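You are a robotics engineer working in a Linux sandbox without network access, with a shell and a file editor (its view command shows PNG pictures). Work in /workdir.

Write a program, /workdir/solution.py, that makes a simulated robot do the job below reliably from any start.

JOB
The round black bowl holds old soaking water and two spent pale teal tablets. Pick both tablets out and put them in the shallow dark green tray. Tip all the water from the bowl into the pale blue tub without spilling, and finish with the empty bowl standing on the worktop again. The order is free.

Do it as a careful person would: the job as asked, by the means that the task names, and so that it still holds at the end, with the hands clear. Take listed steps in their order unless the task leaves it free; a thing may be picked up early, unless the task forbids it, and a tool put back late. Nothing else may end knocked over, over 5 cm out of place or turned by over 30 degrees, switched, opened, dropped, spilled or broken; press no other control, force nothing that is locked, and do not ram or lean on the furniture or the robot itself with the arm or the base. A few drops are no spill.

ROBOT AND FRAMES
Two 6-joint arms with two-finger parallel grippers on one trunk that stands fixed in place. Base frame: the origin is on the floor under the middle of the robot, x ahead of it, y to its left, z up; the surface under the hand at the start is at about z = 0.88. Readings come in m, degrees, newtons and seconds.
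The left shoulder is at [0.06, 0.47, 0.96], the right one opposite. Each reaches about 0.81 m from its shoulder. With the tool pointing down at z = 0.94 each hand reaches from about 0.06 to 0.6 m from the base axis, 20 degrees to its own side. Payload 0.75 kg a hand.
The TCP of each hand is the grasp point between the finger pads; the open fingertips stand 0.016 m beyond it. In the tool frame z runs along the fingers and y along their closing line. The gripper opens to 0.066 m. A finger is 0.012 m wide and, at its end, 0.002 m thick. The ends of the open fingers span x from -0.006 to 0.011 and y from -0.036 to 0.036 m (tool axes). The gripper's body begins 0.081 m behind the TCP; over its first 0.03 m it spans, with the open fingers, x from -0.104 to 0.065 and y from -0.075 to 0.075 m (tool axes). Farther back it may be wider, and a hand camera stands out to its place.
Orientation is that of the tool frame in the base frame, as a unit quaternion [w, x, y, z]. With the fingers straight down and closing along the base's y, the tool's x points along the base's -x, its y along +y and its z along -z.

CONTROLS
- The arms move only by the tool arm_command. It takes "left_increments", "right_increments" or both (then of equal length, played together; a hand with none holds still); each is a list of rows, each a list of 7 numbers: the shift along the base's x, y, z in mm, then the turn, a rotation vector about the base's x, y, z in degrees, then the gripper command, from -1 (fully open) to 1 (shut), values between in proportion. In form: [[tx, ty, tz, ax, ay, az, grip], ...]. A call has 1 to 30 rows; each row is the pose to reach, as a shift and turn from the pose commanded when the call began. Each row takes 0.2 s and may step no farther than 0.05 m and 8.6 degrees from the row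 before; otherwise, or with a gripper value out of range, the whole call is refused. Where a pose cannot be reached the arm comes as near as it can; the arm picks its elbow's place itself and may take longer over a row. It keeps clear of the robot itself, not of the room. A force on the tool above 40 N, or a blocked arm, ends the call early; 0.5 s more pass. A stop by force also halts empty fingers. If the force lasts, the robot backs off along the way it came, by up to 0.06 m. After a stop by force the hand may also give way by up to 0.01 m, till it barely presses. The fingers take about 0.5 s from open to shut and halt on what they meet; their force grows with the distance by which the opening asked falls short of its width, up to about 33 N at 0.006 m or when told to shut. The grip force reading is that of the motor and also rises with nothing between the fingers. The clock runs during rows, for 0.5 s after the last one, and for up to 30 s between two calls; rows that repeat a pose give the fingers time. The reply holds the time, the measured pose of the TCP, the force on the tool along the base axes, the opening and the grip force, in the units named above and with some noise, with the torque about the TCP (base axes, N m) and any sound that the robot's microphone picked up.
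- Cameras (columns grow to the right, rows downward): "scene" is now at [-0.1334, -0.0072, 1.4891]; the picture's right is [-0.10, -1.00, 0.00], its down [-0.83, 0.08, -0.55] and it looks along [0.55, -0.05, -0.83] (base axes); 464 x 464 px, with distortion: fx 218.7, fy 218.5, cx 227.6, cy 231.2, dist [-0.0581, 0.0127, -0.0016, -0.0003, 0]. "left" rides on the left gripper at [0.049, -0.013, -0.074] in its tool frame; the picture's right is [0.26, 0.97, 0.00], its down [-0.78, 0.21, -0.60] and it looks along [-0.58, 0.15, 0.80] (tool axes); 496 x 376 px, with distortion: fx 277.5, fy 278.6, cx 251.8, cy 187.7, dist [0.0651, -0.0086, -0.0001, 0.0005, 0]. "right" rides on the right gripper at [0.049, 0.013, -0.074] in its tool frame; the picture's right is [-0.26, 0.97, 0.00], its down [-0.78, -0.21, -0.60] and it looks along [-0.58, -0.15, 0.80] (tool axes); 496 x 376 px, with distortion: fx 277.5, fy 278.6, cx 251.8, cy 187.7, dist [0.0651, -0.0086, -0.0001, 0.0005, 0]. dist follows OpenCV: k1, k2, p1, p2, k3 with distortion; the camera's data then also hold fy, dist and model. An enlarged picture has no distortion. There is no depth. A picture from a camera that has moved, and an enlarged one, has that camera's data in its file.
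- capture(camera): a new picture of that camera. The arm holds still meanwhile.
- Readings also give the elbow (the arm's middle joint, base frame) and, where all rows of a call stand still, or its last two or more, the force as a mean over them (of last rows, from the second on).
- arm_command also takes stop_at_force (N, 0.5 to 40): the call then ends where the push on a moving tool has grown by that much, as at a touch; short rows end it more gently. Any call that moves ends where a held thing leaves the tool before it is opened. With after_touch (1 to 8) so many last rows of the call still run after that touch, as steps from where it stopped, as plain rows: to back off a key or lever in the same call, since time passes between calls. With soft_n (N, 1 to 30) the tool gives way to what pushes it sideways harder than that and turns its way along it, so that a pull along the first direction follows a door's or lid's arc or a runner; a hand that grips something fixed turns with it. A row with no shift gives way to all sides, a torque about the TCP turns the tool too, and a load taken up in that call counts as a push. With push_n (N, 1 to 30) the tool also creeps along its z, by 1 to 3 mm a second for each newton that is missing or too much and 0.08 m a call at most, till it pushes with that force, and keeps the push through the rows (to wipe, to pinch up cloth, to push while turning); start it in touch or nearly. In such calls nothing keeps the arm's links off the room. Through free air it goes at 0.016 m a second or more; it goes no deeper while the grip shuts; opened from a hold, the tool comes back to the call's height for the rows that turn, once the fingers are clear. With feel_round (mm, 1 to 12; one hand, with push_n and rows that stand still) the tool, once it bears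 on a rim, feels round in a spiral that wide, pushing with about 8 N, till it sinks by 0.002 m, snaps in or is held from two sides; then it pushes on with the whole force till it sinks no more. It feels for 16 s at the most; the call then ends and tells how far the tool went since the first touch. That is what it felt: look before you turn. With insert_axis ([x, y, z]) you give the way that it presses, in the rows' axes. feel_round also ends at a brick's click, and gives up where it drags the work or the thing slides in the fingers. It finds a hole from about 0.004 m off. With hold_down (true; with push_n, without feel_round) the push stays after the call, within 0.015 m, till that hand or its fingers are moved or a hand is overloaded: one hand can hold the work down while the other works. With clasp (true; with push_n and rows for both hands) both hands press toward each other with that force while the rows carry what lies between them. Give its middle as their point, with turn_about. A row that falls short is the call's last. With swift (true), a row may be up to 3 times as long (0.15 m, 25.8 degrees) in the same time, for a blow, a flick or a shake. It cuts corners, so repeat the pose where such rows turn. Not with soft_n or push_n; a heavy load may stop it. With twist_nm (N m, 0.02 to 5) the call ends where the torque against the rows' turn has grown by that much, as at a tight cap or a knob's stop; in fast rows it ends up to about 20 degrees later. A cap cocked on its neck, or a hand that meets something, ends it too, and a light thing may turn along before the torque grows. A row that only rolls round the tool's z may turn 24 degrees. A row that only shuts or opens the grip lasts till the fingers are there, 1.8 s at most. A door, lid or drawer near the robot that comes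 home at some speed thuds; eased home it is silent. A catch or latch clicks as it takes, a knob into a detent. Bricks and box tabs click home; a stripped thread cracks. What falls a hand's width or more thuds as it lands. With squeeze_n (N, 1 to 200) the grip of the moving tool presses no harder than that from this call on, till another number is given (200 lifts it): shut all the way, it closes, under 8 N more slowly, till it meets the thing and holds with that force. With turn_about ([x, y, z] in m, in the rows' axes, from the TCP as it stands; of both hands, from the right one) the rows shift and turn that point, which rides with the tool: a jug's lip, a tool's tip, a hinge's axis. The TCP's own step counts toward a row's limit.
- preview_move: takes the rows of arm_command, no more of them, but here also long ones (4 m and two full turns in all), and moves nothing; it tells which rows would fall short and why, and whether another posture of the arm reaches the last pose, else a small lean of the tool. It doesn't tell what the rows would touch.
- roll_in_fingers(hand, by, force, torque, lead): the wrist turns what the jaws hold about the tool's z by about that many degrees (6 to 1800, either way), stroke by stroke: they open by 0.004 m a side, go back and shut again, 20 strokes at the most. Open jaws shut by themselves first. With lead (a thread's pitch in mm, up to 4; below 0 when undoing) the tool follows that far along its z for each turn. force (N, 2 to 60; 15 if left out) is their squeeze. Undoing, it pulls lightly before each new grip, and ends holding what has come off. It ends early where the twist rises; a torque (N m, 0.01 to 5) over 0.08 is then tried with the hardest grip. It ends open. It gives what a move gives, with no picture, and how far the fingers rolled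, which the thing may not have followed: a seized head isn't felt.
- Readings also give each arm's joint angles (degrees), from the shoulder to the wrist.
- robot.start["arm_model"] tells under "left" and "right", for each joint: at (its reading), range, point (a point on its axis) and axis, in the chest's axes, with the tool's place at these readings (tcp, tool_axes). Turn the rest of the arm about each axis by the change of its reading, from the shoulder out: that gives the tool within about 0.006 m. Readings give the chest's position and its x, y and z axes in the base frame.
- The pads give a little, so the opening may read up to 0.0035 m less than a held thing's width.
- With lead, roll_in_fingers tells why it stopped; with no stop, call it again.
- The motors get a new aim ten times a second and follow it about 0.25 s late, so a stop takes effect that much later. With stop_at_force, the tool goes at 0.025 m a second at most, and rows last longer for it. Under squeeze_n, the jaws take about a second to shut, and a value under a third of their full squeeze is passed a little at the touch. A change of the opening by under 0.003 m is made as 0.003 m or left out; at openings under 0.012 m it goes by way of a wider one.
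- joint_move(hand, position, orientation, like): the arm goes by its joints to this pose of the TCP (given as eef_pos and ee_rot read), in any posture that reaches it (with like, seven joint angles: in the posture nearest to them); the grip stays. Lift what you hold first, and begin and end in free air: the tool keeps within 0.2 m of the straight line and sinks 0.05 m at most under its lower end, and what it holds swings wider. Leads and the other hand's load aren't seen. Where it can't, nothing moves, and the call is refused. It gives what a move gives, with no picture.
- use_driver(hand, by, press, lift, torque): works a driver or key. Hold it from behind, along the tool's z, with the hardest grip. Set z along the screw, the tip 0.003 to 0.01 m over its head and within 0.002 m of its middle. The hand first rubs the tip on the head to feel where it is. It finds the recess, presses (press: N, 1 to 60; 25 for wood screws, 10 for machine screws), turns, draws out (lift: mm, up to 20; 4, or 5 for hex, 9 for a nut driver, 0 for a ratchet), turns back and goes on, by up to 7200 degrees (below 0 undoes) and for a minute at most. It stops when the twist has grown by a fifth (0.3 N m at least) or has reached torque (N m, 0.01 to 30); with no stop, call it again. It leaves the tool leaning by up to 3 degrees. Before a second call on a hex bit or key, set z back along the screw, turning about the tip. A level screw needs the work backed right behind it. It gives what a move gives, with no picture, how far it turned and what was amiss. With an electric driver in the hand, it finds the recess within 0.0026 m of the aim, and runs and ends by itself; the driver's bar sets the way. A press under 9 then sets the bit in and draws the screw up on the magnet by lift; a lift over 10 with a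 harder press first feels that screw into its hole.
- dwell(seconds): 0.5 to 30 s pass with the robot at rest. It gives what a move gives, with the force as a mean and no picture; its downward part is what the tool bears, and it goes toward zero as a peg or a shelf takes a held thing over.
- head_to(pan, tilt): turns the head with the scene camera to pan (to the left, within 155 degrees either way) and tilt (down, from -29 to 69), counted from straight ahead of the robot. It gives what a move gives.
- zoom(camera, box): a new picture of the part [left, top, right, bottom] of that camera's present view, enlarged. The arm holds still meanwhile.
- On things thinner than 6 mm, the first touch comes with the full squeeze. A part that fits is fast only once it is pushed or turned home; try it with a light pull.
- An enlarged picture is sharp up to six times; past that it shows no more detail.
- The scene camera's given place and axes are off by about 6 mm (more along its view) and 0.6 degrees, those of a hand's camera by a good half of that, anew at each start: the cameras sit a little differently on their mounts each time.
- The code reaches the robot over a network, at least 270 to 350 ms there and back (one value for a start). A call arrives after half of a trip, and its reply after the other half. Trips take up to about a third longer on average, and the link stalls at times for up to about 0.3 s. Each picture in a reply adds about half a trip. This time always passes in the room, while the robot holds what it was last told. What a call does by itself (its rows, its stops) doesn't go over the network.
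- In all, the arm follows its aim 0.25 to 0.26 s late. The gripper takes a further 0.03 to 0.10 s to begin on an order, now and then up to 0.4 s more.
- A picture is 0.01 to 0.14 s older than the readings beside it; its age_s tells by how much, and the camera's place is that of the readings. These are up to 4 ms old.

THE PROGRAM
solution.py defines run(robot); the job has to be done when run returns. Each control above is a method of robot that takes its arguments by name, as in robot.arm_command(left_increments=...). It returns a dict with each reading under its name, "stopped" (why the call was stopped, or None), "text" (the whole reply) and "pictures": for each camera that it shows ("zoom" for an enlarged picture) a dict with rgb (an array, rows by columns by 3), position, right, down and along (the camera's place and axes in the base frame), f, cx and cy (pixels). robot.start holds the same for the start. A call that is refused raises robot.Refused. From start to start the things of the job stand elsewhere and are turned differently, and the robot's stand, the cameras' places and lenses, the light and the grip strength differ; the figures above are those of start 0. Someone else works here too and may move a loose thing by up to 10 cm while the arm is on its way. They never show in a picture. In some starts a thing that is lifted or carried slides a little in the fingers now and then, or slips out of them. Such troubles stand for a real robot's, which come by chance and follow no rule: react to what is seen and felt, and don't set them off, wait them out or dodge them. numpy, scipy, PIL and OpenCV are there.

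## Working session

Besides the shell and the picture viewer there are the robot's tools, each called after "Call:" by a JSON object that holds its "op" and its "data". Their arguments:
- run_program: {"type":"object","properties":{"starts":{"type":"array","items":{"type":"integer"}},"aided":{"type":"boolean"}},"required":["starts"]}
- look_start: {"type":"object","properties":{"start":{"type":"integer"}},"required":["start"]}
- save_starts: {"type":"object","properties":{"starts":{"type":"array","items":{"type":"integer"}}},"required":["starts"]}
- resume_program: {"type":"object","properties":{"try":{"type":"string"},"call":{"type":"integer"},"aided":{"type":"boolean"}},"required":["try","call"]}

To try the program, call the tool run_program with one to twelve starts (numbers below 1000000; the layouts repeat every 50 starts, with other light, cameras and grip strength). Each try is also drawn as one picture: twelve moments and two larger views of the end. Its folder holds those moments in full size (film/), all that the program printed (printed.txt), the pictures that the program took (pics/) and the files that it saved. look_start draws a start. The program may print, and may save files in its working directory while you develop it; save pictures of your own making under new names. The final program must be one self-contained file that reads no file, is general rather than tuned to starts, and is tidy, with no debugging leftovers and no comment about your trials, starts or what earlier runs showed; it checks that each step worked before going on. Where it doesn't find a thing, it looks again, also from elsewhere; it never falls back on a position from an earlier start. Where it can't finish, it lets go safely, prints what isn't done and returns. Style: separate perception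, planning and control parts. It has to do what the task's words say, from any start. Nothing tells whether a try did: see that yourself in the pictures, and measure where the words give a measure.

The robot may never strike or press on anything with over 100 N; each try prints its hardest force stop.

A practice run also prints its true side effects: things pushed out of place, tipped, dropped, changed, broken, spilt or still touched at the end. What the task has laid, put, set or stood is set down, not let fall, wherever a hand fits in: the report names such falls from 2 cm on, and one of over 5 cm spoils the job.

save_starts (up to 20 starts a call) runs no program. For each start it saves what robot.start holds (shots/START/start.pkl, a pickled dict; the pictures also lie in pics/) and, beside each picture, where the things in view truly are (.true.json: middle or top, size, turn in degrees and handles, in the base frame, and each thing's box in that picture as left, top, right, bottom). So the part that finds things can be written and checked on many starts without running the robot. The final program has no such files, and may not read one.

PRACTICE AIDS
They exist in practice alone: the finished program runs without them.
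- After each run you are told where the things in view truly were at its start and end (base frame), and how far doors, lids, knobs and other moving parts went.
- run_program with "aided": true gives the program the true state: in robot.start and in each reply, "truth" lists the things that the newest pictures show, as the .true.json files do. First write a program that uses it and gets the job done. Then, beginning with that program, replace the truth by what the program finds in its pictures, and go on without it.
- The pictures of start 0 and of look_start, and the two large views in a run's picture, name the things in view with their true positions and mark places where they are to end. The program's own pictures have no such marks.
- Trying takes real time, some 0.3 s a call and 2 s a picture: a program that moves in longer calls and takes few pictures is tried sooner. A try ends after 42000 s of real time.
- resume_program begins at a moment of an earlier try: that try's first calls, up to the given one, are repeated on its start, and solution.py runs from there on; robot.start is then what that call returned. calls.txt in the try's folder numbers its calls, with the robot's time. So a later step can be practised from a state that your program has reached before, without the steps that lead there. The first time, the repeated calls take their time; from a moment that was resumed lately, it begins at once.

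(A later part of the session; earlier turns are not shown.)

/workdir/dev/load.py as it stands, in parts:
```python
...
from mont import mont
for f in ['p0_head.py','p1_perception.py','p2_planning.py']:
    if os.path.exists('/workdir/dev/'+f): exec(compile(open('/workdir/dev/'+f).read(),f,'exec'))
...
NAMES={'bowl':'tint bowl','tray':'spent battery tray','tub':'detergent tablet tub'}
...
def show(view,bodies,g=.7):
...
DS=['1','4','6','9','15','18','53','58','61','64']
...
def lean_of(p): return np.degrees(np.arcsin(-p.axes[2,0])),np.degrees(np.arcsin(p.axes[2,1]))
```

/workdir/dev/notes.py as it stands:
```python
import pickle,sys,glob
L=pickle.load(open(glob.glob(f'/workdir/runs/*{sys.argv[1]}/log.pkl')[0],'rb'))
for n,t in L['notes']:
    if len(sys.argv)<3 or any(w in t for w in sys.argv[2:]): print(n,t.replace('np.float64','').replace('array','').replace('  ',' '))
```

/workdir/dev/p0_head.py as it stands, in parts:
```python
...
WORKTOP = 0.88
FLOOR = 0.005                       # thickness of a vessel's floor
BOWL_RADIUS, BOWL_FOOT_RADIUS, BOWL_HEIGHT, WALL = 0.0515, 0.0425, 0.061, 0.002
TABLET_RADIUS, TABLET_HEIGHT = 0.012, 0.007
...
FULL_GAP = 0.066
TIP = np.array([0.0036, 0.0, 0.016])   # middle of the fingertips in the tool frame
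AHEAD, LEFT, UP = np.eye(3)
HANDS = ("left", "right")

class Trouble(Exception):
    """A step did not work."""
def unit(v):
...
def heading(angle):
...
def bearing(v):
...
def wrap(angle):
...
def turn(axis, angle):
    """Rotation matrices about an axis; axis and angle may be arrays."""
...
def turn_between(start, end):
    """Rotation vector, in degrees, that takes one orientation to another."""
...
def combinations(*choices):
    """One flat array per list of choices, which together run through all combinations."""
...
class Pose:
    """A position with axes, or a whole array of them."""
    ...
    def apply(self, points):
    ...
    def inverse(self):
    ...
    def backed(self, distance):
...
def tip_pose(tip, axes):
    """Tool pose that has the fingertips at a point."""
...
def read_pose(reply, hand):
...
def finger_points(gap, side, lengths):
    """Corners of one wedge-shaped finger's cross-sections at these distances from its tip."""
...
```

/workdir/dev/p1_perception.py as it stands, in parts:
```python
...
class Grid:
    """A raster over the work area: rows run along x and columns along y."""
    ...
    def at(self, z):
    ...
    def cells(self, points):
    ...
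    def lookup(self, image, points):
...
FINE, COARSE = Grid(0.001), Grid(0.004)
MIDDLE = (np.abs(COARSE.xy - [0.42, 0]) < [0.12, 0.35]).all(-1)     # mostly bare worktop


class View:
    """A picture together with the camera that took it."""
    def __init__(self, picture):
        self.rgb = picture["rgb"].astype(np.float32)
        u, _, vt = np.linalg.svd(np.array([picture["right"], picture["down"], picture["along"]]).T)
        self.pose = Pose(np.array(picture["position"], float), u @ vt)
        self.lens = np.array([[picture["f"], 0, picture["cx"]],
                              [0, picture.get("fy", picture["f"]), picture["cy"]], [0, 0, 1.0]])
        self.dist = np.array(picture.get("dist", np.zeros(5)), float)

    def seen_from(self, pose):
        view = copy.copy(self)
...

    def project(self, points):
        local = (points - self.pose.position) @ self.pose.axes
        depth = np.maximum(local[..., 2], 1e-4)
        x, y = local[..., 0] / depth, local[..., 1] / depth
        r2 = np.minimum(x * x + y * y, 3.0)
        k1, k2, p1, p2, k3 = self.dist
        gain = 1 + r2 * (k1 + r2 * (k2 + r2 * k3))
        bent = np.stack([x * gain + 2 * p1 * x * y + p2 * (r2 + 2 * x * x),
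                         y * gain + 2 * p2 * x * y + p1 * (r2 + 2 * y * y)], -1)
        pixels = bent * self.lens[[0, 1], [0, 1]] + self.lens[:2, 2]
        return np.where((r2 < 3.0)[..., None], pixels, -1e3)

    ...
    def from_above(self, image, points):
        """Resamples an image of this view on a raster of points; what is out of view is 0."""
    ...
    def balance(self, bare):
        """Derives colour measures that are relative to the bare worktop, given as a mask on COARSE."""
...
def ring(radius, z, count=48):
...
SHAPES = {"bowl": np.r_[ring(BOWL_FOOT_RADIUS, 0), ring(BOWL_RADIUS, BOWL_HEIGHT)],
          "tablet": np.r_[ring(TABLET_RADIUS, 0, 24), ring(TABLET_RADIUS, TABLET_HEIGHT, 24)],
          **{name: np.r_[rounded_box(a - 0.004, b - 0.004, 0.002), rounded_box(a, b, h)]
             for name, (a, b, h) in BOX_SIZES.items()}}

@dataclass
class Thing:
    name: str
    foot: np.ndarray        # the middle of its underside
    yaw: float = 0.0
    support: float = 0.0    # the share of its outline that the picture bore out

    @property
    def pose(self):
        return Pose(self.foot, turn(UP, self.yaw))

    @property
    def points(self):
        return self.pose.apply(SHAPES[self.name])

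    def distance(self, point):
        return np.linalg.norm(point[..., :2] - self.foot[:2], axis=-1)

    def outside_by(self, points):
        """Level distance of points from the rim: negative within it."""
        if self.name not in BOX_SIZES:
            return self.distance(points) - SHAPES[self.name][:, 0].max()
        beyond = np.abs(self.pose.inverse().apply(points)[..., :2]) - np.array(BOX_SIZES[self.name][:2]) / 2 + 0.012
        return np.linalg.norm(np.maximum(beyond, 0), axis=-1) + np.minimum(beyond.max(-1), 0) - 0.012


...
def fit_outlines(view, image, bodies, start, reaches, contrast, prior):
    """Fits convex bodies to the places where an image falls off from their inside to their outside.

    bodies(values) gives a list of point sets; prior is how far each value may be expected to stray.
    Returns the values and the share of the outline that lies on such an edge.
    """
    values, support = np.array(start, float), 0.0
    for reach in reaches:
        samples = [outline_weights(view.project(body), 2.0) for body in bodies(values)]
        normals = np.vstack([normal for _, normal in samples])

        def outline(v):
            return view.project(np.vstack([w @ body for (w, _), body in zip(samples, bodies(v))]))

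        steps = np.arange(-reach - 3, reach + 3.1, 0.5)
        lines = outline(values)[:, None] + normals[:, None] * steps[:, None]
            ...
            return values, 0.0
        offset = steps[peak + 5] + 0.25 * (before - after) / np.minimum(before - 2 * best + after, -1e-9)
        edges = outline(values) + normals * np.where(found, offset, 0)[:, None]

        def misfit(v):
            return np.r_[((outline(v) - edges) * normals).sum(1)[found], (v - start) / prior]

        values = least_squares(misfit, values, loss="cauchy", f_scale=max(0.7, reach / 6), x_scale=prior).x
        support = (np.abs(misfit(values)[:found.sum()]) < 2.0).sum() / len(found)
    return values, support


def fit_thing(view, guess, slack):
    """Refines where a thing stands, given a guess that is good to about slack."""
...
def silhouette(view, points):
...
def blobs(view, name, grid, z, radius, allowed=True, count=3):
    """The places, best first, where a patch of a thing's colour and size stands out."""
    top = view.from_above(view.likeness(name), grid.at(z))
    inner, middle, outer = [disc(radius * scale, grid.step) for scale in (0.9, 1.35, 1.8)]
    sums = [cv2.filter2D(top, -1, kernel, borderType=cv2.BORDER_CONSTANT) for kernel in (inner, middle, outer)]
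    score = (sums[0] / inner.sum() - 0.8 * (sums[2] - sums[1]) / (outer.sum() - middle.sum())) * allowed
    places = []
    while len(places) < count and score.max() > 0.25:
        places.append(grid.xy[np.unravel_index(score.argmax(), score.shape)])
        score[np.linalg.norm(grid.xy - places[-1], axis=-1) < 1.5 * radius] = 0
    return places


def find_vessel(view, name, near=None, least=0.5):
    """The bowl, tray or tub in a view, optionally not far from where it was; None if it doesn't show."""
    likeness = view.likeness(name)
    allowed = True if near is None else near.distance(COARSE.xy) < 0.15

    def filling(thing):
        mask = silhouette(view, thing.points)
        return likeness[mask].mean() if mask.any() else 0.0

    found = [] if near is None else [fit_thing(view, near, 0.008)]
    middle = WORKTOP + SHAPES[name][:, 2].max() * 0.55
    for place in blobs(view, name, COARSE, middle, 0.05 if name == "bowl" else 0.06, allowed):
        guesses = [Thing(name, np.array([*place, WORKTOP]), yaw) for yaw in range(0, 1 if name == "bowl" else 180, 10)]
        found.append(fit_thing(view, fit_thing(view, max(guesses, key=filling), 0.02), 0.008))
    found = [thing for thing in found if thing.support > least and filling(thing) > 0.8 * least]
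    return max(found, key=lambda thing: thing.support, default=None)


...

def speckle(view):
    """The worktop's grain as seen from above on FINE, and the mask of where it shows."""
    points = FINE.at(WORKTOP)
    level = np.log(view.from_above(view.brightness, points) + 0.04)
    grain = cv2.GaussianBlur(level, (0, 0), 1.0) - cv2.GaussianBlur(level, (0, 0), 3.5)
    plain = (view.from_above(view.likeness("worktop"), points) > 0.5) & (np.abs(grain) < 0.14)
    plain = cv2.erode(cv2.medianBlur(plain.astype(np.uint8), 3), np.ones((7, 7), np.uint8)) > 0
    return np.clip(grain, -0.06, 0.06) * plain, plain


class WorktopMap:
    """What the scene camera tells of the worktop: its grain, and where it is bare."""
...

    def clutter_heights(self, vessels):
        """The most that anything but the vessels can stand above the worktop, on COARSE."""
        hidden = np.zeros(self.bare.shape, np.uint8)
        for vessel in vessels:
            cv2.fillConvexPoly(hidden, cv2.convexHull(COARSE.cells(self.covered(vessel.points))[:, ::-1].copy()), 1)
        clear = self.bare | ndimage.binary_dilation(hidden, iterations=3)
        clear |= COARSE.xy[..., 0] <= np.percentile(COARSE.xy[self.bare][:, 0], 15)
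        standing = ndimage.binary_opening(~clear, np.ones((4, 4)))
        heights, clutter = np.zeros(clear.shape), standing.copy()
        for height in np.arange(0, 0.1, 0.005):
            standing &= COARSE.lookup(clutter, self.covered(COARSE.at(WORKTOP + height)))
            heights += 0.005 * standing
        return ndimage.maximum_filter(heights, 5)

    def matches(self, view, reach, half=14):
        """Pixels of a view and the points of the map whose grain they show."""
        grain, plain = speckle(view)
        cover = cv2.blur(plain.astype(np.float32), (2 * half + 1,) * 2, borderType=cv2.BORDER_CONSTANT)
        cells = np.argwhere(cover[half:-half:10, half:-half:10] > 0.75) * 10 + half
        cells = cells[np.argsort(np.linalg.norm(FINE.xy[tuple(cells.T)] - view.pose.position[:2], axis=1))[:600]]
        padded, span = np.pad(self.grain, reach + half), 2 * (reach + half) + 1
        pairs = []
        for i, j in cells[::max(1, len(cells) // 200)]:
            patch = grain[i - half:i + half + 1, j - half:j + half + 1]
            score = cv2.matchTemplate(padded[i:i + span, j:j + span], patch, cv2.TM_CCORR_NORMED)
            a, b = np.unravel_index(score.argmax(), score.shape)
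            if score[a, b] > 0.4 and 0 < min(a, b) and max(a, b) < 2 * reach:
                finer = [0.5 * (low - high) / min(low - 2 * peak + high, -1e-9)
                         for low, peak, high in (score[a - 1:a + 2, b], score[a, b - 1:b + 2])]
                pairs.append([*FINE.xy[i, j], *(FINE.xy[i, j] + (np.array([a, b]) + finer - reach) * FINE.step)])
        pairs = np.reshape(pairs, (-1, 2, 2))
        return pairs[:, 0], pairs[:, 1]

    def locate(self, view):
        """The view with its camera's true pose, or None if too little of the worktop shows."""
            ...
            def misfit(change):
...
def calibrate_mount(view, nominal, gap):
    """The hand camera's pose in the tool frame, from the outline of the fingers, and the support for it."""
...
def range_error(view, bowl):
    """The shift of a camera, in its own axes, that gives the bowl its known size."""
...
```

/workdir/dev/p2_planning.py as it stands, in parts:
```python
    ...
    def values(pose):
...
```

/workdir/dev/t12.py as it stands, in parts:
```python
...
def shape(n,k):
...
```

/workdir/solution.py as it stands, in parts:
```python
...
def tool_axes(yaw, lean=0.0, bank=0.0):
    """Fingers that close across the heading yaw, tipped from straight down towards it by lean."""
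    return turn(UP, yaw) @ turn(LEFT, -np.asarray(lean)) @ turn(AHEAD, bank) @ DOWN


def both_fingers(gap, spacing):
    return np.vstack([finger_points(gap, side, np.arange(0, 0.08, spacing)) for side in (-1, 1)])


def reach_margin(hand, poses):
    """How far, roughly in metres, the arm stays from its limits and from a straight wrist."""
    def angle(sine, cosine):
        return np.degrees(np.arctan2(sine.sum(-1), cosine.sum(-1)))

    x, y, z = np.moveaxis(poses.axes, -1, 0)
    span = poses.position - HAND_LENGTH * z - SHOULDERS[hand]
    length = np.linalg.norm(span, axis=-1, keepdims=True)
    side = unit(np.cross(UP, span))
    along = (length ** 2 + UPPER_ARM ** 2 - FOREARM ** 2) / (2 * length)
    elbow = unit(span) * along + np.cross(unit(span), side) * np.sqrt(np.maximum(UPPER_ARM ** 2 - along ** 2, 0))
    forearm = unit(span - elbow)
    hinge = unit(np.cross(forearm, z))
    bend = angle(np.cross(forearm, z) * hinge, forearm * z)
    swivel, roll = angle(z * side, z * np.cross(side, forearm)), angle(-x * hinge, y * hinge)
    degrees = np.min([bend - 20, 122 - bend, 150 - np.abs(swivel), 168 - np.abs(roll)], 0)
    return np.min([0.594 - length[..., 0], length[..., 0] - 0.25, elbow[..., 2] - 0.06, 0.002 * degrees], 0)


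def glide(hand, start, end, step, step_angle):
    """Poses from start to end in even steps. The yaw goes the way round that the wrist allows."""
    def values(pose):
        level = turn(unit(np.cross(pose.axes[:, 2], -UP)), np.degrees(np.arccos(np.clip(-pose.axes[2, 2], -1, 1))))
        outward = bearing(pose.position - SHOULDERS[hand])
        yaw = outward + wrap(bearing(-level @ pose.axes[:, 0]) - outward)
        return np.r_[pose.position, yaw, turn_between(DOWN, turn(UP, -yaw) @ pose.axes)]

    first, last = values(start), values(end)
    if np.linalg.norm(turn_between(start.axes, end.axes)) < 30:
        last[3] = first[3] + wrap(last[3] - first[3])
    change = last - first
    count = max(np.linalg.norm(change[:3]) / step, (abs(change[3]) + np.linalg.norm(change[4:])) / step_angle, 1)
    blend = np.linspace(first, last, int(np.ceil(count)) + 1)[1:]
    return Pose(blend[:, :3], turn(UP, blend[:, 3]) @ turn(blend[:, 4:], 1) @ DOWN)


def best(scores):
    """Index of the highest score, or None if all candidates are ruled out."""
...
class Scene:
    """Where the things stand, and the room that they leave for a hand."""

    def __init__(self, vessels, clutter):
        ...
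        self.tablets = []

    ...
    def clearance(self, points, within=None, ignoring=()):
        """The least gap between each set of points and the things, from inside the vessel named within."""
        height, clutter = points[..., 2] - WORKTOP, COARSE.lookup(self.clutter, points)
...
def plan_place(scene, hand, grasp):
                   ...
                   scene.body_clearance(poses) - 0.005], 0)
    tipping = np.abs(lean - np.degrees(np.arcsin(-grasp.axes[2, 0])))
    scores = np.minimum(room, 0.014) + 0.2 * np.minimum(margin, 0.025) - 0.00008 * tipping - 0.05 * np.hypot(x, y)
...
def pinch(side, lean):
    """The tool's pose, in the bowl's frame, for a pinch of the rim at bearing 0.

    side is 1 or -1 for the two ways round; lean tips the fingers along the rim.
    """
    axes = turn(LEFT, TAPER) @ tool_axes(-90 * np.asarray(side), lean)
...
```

```bash
cd /workdir/dev; python notes.py 009_start0; python pics.py 009_start0 12 200 zoom
```

```text
8 -1 30 -80.0 135.0
10 look [ 0.0058 -0.0018 0.0001] [-3.3614 -0.7292 2.1607] mount [-0.0005 0.0013 0.0013] 0.6247 bowl [0.3341 0.1036 0.88 ] 0.0
11 look tip [0.2957 0.0404 1.003 ] F [ -4.2 -18.5 -3.4] gap 0.0659 0.0 None [74.3, 25.4, 0.0, 68.0, -25.6, 66.6, 75.7] [([0.333, 0.104, 0.91], 0)]
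12 look [ 0.0027 0.0002 -0.0015] [-2.8931 -2.6102 1.4261] mount [-0.0005 0.0013 0.0013] 0.6247 bowl [0.3315 0.1016 0.88 ] 0.4033
12 grasp [0.3464 0.0576 0.917 ]
13 entry tip [0.3434 0.0577 0.9612] F [ -7.9 -18.5 -3.1] gap 0.026 0.2 None [68.2, 32.8, 0.0, 62.7, -20.6, 61.8, 68.8] [([0.333, 0.104, 0.91], 0)]
16 rim tip [0.3473 0.057 0.9477] F [ 0.3 -1.9 4.4] gap 0.026 0.1 None [67.9, 33.5, 0.0, 64.1, -21.4, 59.9, 70.0] [([0.333, 0.104, 0.91], 0)]
22 in tip [0.3457 0.0576 0.9146] F [-1.6 -6.4 2.5] gap 0.026 0.1 None [68.0, 34.9, 0.0, 68.1, -22.4, 55.1, 72.0] [([0.333, 0.104, 0.91], 0)]
23 relook tip [0.3459 0.0573 0.9146] F [-1.6 -6.4 2.5] gap 0.026 0.1 None [68.0, 34.9, 0.0, 68.1, -22.4, 55.1, 72.0] [([0.333, 0.104, 0.91], 0)]
24 shut tip [0.3456 0.057 0.9139] F [ -4.8 -10.9  0.6] gap 0.0022 32.6 None [68.0, 35.0, 0.0, 68.0, -22.3, 55.2, 71.9] [([0.329, 0.1, 0.912], 2)]
27 up tip [0.3471 0.0572 0.9565] F [-2.3 -6.6 -7.4] gap 0.0022 33.1 None [68.0, 35.0, 0.0, 59.3, -20.3, 65.0, 67.5] [([0.33, 0.1, 0.953], 0)]
29 up tip [0.3478 0.0587 0.9808] F [ 9.6 24.7 2. ] gap 0.0022 33.1 None [68.0, 32.9, 0.0, 59.0, -20.4, 64.7, 67.6] [([0.331, 0.102, 0.979], 3)]
34 over tip [ 0.52  -0.1531 0.9748] F [3.9 1.5 3.7] gap 0.0022 33.0 None [25.2, 25.5, 0.0, 73.4, 29.3, 62.8, -39.9] [([0.472, -0.137, 0.971], 3)]
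40 tilt 32 tip [ 0.5192 -0.1527 1.0149] F [ 8.9 6.1 -4.4] gap 0.0022 33.3 None [38.3, 19.9, 0.0, 73.1, -9.6, 59.5, -22.2] [([0.479, -0.142, 0.993], 29)]
43 tilt 48 tip [ 0.5112 -0.1416 1.0313] F [14. 13.8 1.6] gap 0.0022 33.2 None [46.0, 19.2, 0.0, 74.9, -29.7, 59.9, -12.5] [([0.477, -0.135, 1.003], 45)]
47 tilt 56 tip [ 0.5024 -0.1415 1.0368] F [-3.6 -6.6 -3.8] gap 0.0022 33.1 None [49.9, 19.1, 0.0, 76.7, -40.2, 62.4, -6.4] [([0.472, -0.137, 1.006], 53)]
51 tilt 64 tip [ 0.4978 -0.1316 1.0329] F [-1.4 -3.7 2.2] gap 0.0022 33.0 None [53.7, 21.2, 0.0, 77.7, -50.0, 64.4, -1.6] [([0.47, -0.131, 1.001], 62)]
54 tilt 72 tip [ 0.4907 -0.1244 1.0322] F [ 2.8 -0.5 3.6] gap 0.0021 32.9 None [57.0, 23.1, 0.0, 78.4, -58.1, 67.7, 2.1] [([0.466, -0.126, 0.999], 69)]
57 tilt 80 tip [ 0.4807 -0.1153 1.0292] F [1.9 1.7 3.5] gap 0.0021 32.7 None [60.5, 25.7, 0.0, 79.5, -66.5, 71.5, 6.0] [([0.46, -0.12, 0.996], 77)]
60 tilt 96 tip [ 0.4634 -0.0982 1.0341] F [-2.6 -8.6 0.7] gap 0.0021 32.9 None [65.4, 31.0, 0.0, 79.4, -79.8, 80.3, 8.4] [([0.449, -0.11, 1.001], 93)]
63 tilt 112 tip [ 0.4448 -0.0789 1.0356] F [ -3.7 -16.4  0.6] gap 0.0021 32.7 None [68.8, 37.6, 0.0, 78.6, -92.1, 89.2, 8.8] [([0.437, -0.096, 1.005], 109)]
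68 back tip [0.3462 0.058 0.9758] F [ -7.4 -17.5 -4.6] gap 0.0021 32.7 None [68.1, 33.2, 0.0, 59.1, -20.3, 65.2, 67.8] [([0.33, 0.101, 0.974], 2)]
71 low tip [0.3447 0.0577 0.9283] F [0.7 3.2 4.3] gap 0.0021 32.8 None [68.1, 34.1, 0.0, 66.8, -22.0, 56.7, 71.1] [([0.328, 0.101, 0.926], 2)]
72 down tip [0.345 0.0583 0.926 ] F [0.2 2.1 4.7] gap 0.0021 32.9 None [68.1, 34.3, 0.0, 67.0, -22.0, 56.4, 71.3] [([0.328, 0.101, 0.924], 2)]
73 down tip [0.3451 0.0575 0.9218] F [0.7 3.1 5.7] gap 0.0021 32.8 None [68.1, 34.3, 0.0, 67.8, -22.3, 55.7, 71.7] [([0.328, 0.1, 0.92], 2)]
74 down tip [0.3452 0.0583 0.9194] F [0.8 2.8 5.4] gap 0.0021 33.0 None [68.1, 34.5, 0.0, 67.9, -22.4, 55.3, 71.8] [([0.328, 0.101, 0.917], 2)]
75 down tip [0.3454 0.0575 0.9168] F [0.4 2.3 4.8] gap 0.0021 32.7 None [68.1, 34.6, 0.0, 68.3, -22.5, 54.9, 71.9] [([0.328, 0.1, 0.915], 2)]
76 down tip [0.3459 0.0582 0.9139] F [-0.8 0.7 7.5] gap 0.0021 33.0 None [68.1, 34.8, 0.0, 68.4, -22.6, 54.4, 72.2] [([0.329, 0.101, 0.912], 2)]
77 down tip [0.3465 0.0589 0.9139] F [ 3.3 9.6 10.4] gap 0.0021 33.2 None [68.1, 34.8, 0.0, 68.6, -22.9, 54.0, 72.4] [([0.33, 0.102, 0.912], 3)]
78 open tip [0.3466 0.0571 0.9098] F [1. 0.2 4.3] gap 0.026 0.0 None [68.1, 35.1, 0.0, 68.6, -22.9, 54.4, 72.4] [([0.329, 0.103, 0.91], 0)]
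```

View /workdir/dev/v.png

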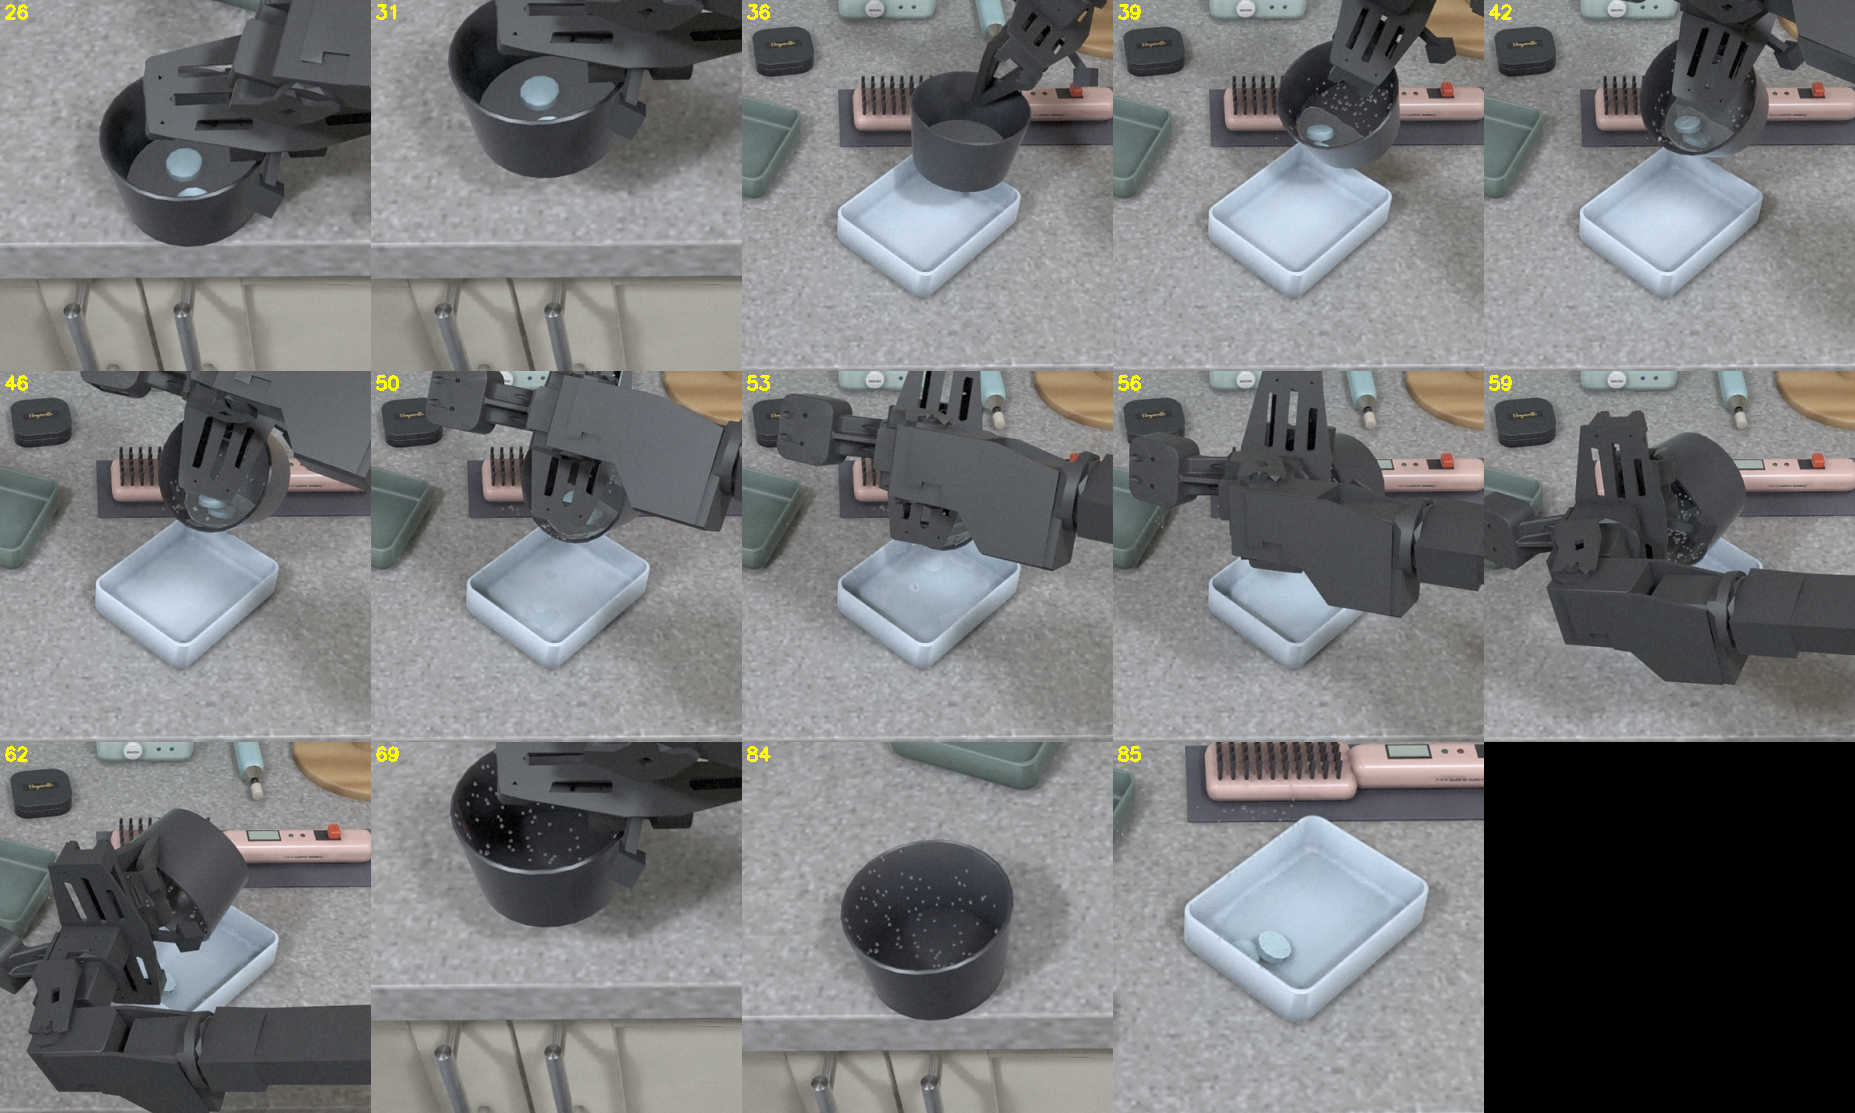

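```bash
cd /workdir/dev
python - <<'E'
import pickle,cv2,numpy as np
L=pickle.load(open('../runs/009_start0/log.pkl','rb'))
def P(i): return list(L['log'][i-1][2]['pictures'].values())[0]['rgb'][...,::-1]
a=cv2.resize(P(85)[:400],None,fx=2,fy=2,interpolation=cv2.INTER_CUBIC)
b=cv2.resize(P(53)[100:400,60:360],(800,800),interpolation=cv2.INTER_CUBIC)
cv2.imwrite('v2.png',np.hstack([a,b]))
for i in (50,53,56,64): print(i,L['log'][i-2][2]['text'][-300:].replace('\n',' | '))
print([t for t in L['log'][-1][2]['truth'] if 'tub' in t['name']],[t for t in L['log'][-2][2]['truth'] if 'bowl' in t['name']])
E
python pics.py 009_start0 9 200 right .75
```

```text
50 0 | right_joint angles: [53.7, 21.2, 0.0, 77.7, -50.0, 64.4, -1.6] | right_elbow: [0.157, -0.3379, 1.218] | right joints allow a turn about the tool's z of: [170.0, -170.0] | chest position: [-0.0001, -0.0002, 0.96] | chest axes: [[1.0, 0.0, 0.0], [0.0, 1.0, 0.0], [0.0, 0.0, 1.0]] | head pan, tilt: [-0.1, 47.1]
53 9 | right_joint angles: [57.0, 23.1, 0.0, 78.4, -58.1, 67.7, 2.1] | right_elbow: [0.1539, -0.3249, 1.213] | right joints allow a turn about the tool's z of: [170.0, -170.0] | chest position: [-0.0001, -0.0002, 0.96] | chest axes: [[1.0, 0.0, 0.0], [0.0, 1.0, 0.0], [0.0, 0.0, 1.0]] | head pan, tilt: [-0.1, 47.1]
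56 .7 | right_joint angles: [60.5, 25.7, 0.0, 79.5, -66.5, 71.5, 6.0] | right_elbow: [0.15, -0.3101, 1.2049] | right joints allow a turn about the tool's z of: [170.0, -180.0] | chest position: [-0.0001, -0.0002, 0.96] | chest axes: [[1.0, 0.0, 0.0], [0.0, 1.0, 0.0], [0.0, 0.0, 1.0]] | head pan, tilt: [-0.1, 47.1]
64 taken
[{'name': 'detergent tablet tub', 'centre': [0.44, -0.108, 0.897], 'size': [0.14, 0.11, 0.035], 'yaw': -45.0, 'tilt': 0, 'foot_top_z': [0.88, 0.915]}] [{'name': 'tint bowl', 'centre': [0.329, 0.103, 0.91], 'size': [0.104, 0.099, 0.06], 'yaw': -168.0, 'tilt': 0, 'foot_top_z': [0.88, 0.94]}]
```

View /workdir/dev/v2.png

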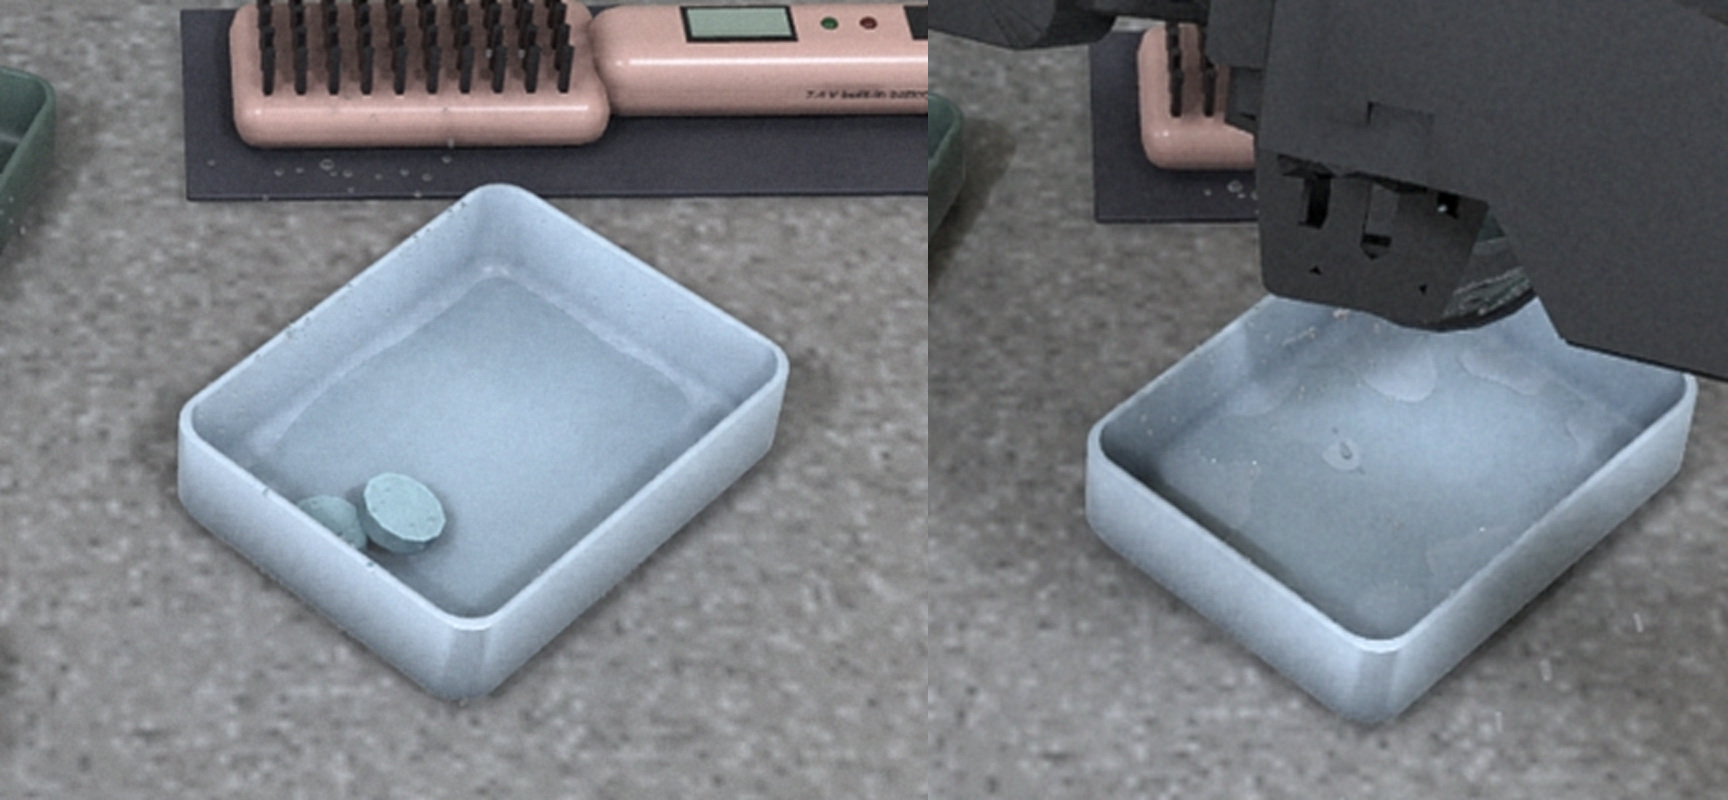

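View /workdir/dev/v.png

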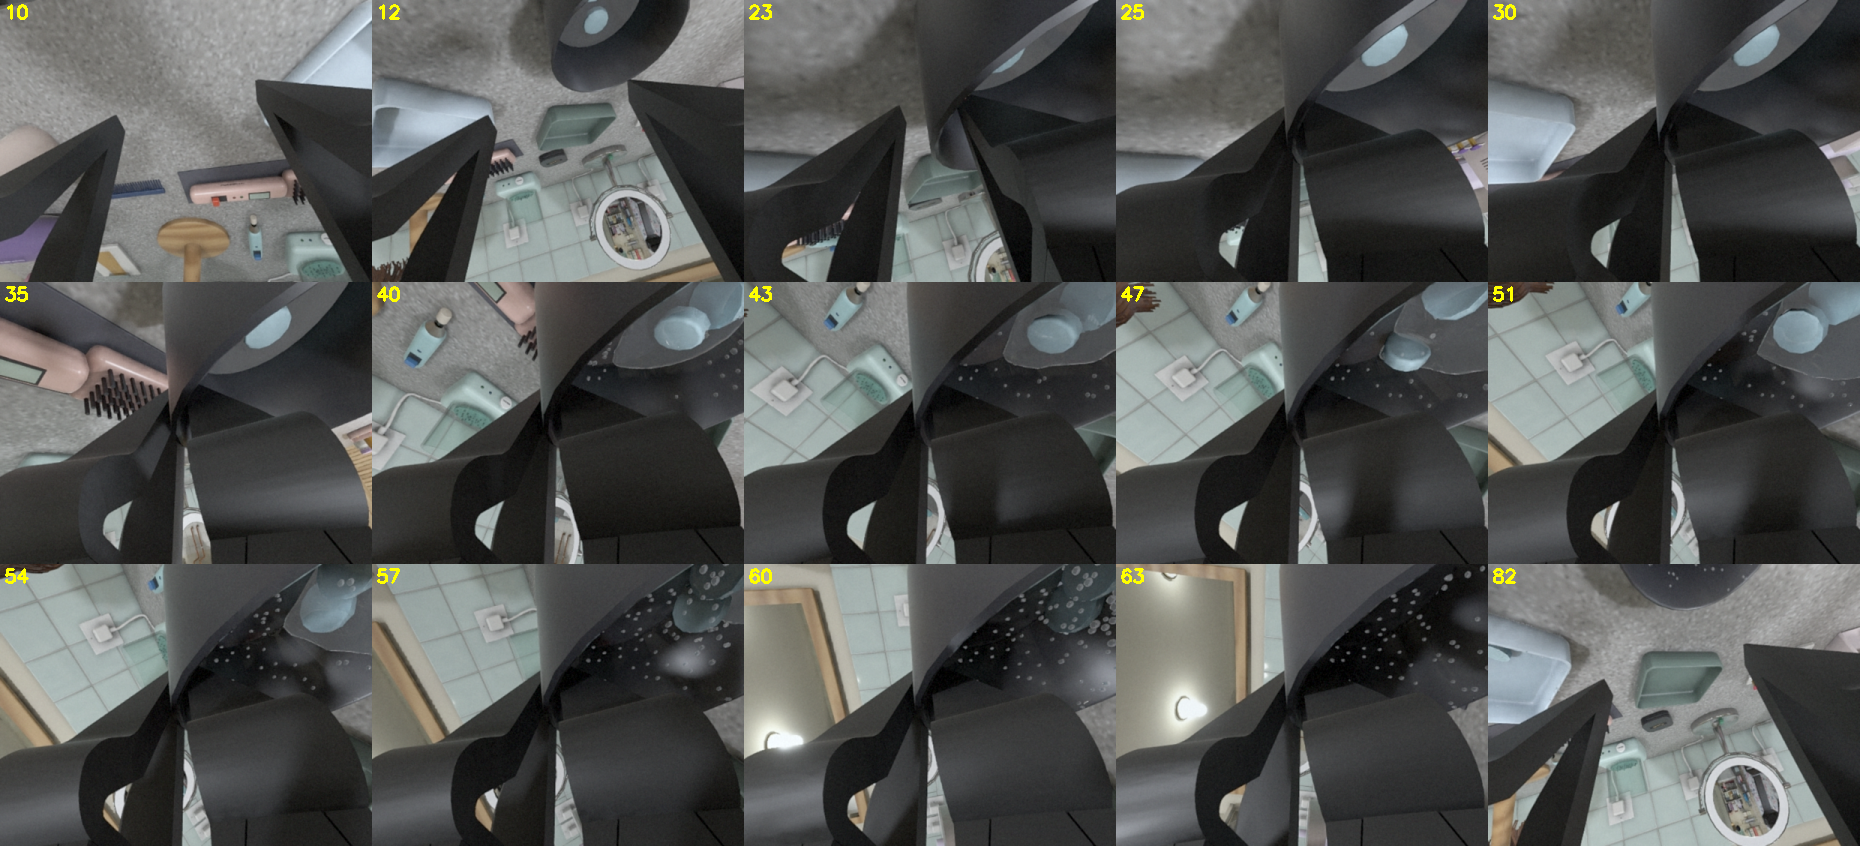

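```bash
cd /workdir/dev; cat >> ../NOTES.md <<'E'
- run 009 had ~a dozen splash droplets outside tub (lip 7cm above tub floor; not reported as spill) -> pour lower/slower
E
cat > p2_planning.py <<'E'


# ------------------------------------------------------------------------------------ planning

SHOULDERS = {"left": np.array([0.06, 0.47, 0.96]), "right": np.array([0.06, -0.47, 0.96])}
UPPER_ARM, FOREARM, HAND_LENGTH, STRETCH = 0.306, 0.3, 0.2, 0.598
DOWN = np.diag([-1.0, 1.0, -1.0])
TABLET_GAP, RIM_GAP = 0.032, 0.026      # how wide the fingers open for a grasp
PINCH_DEPTH = 0.024                     # how far the fingertips reach below the bowl's rim
RIM_LEVEL = WORKTOP + BOWL_HEIGHT
CARRY_LEVEL = WORKTOP + 0.06            # the underside of a carried bowl passes over tray and tub
TAPER = np.degrees(np.arctan2(BOWL_RADIUS - BOWL_FOOT_RADIUS, BOWL_HEIGHT))
TILTS = np.arange(0.0, 109.0, 6.0)
HAND_BODY = np.vstack([np.stack(combinations(*block), -1) for block in (
    ((-0.03, 0.03), (-0.08, -0.04, 0, 0.04, 0.08), (-0.081, -0.115)),       # rail
    ((0.067,), (-0.026, 0, 0.026), (-0.079, -0.105)),                       # camera
    ((-0.11, -0.07), (-0.03, 0.03), (-0.1, -0.17)),                         # bracket
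    ((-0.04, 0.04), (-0.04, 0.04), (-0.15, -0.2, -0.24)))])                 # wrist


def tool_axes(yaw, lean=0.0, bank=0.0):
    """Fingers that close across the heading yaw, tipped from straight down towards it by lean."""
    return turn(UP, yaw) @ turn(LEFT, -np.asarray(lean)) @ turn(AHEAD, bank) @ DOWN


def both_fingers(gap, spacing):
    return np.vstack([finger_points(gap, side, np.arange(0, 0.08, spacing)) for side in (-1, 1)])


def swing(start, end):
    """Rotation vector, in degrees, of the shortest turn from one direction to another."""
    return unit(np.cross(start, end)) * np.degrees(np.arccos(np.clip(start @ end, -1, 1)))


class Reach:
    """What an arm can reach. Its true pose is the reading, moved by shift and turned by twist."""

    def __init__(self, hand):
        self.shoulder, self.shift, self.twist = SHOULDERS[hand], np.zeros(3), np.eye(3)

    def span(self, poses):
        return poses.position - self.shift - HAND_LENGTH * poses.axes[..., 2] @ self.twist - self.shoulder

    def margin(self, poses):
        """How far, roughly in metres, the arm stays from its limits and from a straight wrist."""
        def angle(sine, cosine):
            return np.degrees(np.arctan2(sine.sum(-1), cosine.sum(-1)))

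        x, y, z = np.moveaxis(self.twist.T @ poses.axes, -1, 0)
        span = self.span(poses)
        length = np.linalg.norm(span, axis=-1, keepdims=True)
        side = unit(np.cross(UP, span))
        along = (length ** 2 + UPPER_ARM ** 2 - FOREARM ** 2) / (2 * length)
        elbow = unit(span) * along + np.cross(unit(span), side) * np.sqrt(np.maximum(UPPER_ARM ** 2 - along ** 2, 0))
        forearm = unit(span - elbow)
        hinge = unit(np.cross(forearm, z))
        bend = angle(np.cross(forearm, z) * hinge, forearm * z)
        swivel, roll = angle(z * side, z * np.cross(side, forearm)), angle(-x * hinge, y * hinge)
        degrees = np.min([bend - 20, 122 - bend, 150 - np.abs(swivel), 168 - np.abs(roll)], 0)
        return np.min([STRETCH - length[..., 0], length[..., 0] - 0.25, elbow[..., 2] - 0.06, 0.002 * degrees], 0)

    def pulled_in(self, poses):
        """Poses, drawn level towards the shoulder where they would overstretch the arm."""
        span = self.span(poses)
        level = span * [1, 1, 0]
        excess = np.linalg.norm(level, axis=-1, keepdims=True) - np.sqrt((STRETCH + 0.002) ** 2 - span[..., 2:] ** 2)
        return Pose(poses.position - unit(level) * np.maximum(excess, 0), poses.axes)

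    def glide(self, start, end, step, step_angle):
        """Poses from start to end in even steps. The yaw goes the way round that the wrist allows."""
        def values(pose):
            outward = bearing(pose.position - self.shoulder)
            yaw = bearing(turn(swing(pose.axes[:, 2], -UP), 1) @ -pose.axes[:, 0])
            return np.r_[pose.position, outward + wrap(yaw - outward), turn_between(DOWN, turn(UP, -yaw) @ pose.axes)]

        first, last = values(start), values(end)
        if np.linalg.norm(turn_between(start.axes, end.axes)) < 20:
            last[3] = first[3] + wrap(last[3] - first[3])
        change = last - first
        count = max(np.linalg.norm(change[:3]) / step, (abs(change[3]) + np.linalg.norm(change[4:])) / step_angle, 1)
        blend = np.linspace(first, last, int(np.ceil(count)) + 1)[1:]
        return Pose(blend[:, :3], turn(UP, blend[:, 3]) @ turn(blend[:, 4:], 1) @ DOWN)


class Scene:
    """Where the things stand, and the room that they leave for a hand."""

    def __init__(self, vessels, worktop):
        self.vessels, self.tablets = vessels, []
        self.free = worktop.free(vessels.values())
        self.clutter = worktop.clutter_heights(self.free)

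    def holder(self, thing):
        """The name of the vessel that a thing lies in, if any."""
        return next((name for name, vessel in self.vessels.items() if vessel.outside_by(thing.foot) < 0), None)

    def tablets_in(self, name):
        return [tablet for tablet in self.tablets if self.holder(tablet) == name]

    def update(self, vessel):
        """Notes a vessel's new place, to which its tablets go along; tells how far it has moved."""
        shift = vessel.foot - self.vessels[vessel.name].foot
        for tablet in self.tablets_in(vessel.name):
            tablet.foot = tablet.foot + shift
        self.vessels[vessel.name] = vessel
        return np.linalg.norm(shift)

    def clearance(self, points, within=None, ignoring=()):
        """The least gap between each set of points and the things, from inside the vessel named within."""
        height, clutter = points[..., 2] - WORKTOP, COARSE.lookup(self.clutter, points)
        gaps = np.where(clutter > 0, height - clutter, 1.0)
        for name, vessel in self.vessels.items():
            if name not in ignoring:
                above, beside = height - vessel.height, vessel.outside_by(points)
                if name == within:
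                    beside = -beside - 2 * WALL + np.minimum(above, 0) * np.tan(np.radians(TAPER))
                gaps = np.minimum(gaps, np.maximum(beside, above))
        return gaps.min(-1)

    def body_clearance(self, poses, ignoring=()):
        points = poses.apply(HAND_BODY)
        return np.minimum(self.clearance(points, ignoring=ignoring), points[..., 2].min(-1) - WORKTOP)

    def tablet_clearance(self, points, but=None):
        gaps = [np.maximum(tablet.outside_by(points), points[..., 2] - tablet.foot[2] - TABLET_HEIGHT).min(-1)
                for tablet in self.tablets if tablet is not but]
        return np.min([np.ones(points.shape[:-2])] + gaps, 0)

    def free_spots(self, radius, ignoring=()):
        """Spots of the worktop that are bare for a radius around."""
        spots = COARSE.at(WORKTOP)[ndimage.distance_transform_edt(self.free) * COARSE.step > radius + 0.012]
        things = [vessel for name, vessel in self.vessels.items() if name not in ignoring] + self.tablets
        return spots[np.all([thing.outside_by(spots) > radius for thing in things], 0)]


@dataclass
class Choice:
    """The best of some candidate poses, if there is any."""
    pose: Pose = None
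    score: float = -np.inf

    @classmethod
    def among(cls, poses, scores, allowed):
        if not np.any(allowed):
            return cls()
        index = np.argmax(np.where(allowed, scores, -np.inf))
        return cls(poses[index], scores[index])


def tips_at(poses, level):
    """The poses straight along the fingers at which their tips are at a level."""
    return poses.backed(((level - (poses.position + poses.axes @ TIP)[..., 2]) / -poses.axes[..., 2, 2])[..., None])


def look_pose(mount, axes, target, distance):
    """The pose with given axes from which the hand camera sees a target just past the fingertips."""
    poses = Pose(target - axes @ (mount.position + distance * unit(TIP + [0, 0, 0.045] - mount.position)), axes)
    lowest = poses.apply(both_fingers(FULL_GAP, 0.07))[..., 2].min(-1)
    return poses.moved(np.maximum(RIM_LEVEL + 0.035 - lowest, 0)[..., None] * UP)


def plan_look(reach, mount, target, distance):
    """A pose for a look at a target, as straight from above as the arm allows."""
    yaw, lean = combinations(np.arange(-90, 91, 15), np.arange(-15, 51, 5))
    poses = look_pose(mount, tool_axes(bearing(target - reach.shoulder) + yaw, lean), target, distance)
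    return Choice.among(poses, -np.abs(lean + 10) - 0.1 * np.abs(yaw), reach.margin(poses) > 0.005)


def plan_pick(scene, reach, tablet, near=None):
    """A grasp of a tablet whose fingers fit past the walls around it, optionally with axes near given ones."""
    if near is None:
        axes = tool_axes(*combinations(np.arange(0, 360, 10), np.arange(-28, 41, 4), np.arange(-8, 9, 4)))
    else:
        axes = turn(np.stack(combinations(*[np.arange(-6, 7, 2)] * 2, np.arange(-12, 13, 4)), -1), 1) @ near
    grasps = tip_pose(tablet.foot + 0.002 * (UP + axes[..., 2]), axes)
    margin = np.minimum(reach.margin(grasps), reach.margin(tips_at(grasps, RIM_LEVEL + 0.012)))
    grasps, margin = grasps[margin > 0], margin[margin > 0]
    points = grasps.apply(both_fingers(TABLET_GAP, 0.005))
    room = np.min([scene.clearance(points, scene.holder(tablet)), scene.tablet_clearance(points, but=tablet),
                   scene.body_clearance(grasps) - 0.01], 0)
    bank, slant = np.abs(grasps.axes[:, 2, 1]), 1 + grasps.axes[:, 2, 2]
    scores = np.minimum(room, 0.008) + 0.08 * np.minimum(margin, 0.03) - 0.02 * bank - 0.01 * slant
    return Choice.among(grasps, scores, room > (-0.001 if near is None else -0.003))


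def plan_place(scene, reach, spots, grasp):
    """Where, among spots in order of preference, and how the tablet taken with a grasp is set down."""
    index, yaw, lean = combinations(np.arange(len(spots)), np.arange(0, 360, 15), np.arange(-15, 51, 5))
    poses = tip_pose(spots[index], tool_axes(yaw, lean))
    margin = np.minimum(reach.margin(poses), reach.margin(poses.moved(0.05 * UP)))
    poses, index, lean, margin = (values[margin > 0] for values in (poses, index, lean, margin))
    points = poses.apply(np.r_[both_fingers(TABLET_GAP + 0.004, 0.01), ring(TABLET_RADIUS, TIP[2], 8)])
    holder = scene.holder(Thing("tablet", spots[0]))
    room = np.min([scene.clearance(points, holder), scene.tablet_clearance(points) + 0.006,
                   scene.body_clearance(poses)], 0)
    tipping = np.abs(lean - np.degrees(np.arcsin(-grasp.axes[2, 0])))
    scores = np.minimum(room, 0.018) + 0.2 * np.minimum(margin, 0.025) - 0.00006 * tipping - 0.002 * index / len(spots)
    return Choice.among(poses, scores, room > -0.03)


def tray_spots(scene):
    """Spots on the tray's floor that are clear of the tablets there, from the middle outward."""
    offsets = np.stack(combinations(*[np.arange(-0.028, 0.029, 0.007)] * 2, [FLOOR]), -1)
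    spots = scene.vessels["tray"].pose.apply(offsets[np.argsort(np.linalg.norm(offsets, axis=1))])
    gaps = np.min([np.ones(len(spots))] + [tablet.distance(spots) for tablet in scene.tablets_in("tray")], 0)
    return spots[gaps >= min(0.034, gaps.max())]


def pinch(side, lean):
    """The tool's pose, in the bowl's frame, for a pinch of the rim at bearing 0.

    side is 1 or -1 for the two ways round; lean tips the fingers along the rim.
    """
    axes = turn(LEFT, TAPER) @ tool_axes(-90.0 * side, lean)
    radius = BOWL_RADIUS - 1.5 * WALL - 0.5 * PINCH_DEPTH * np.tan(np.radians(TAPER))
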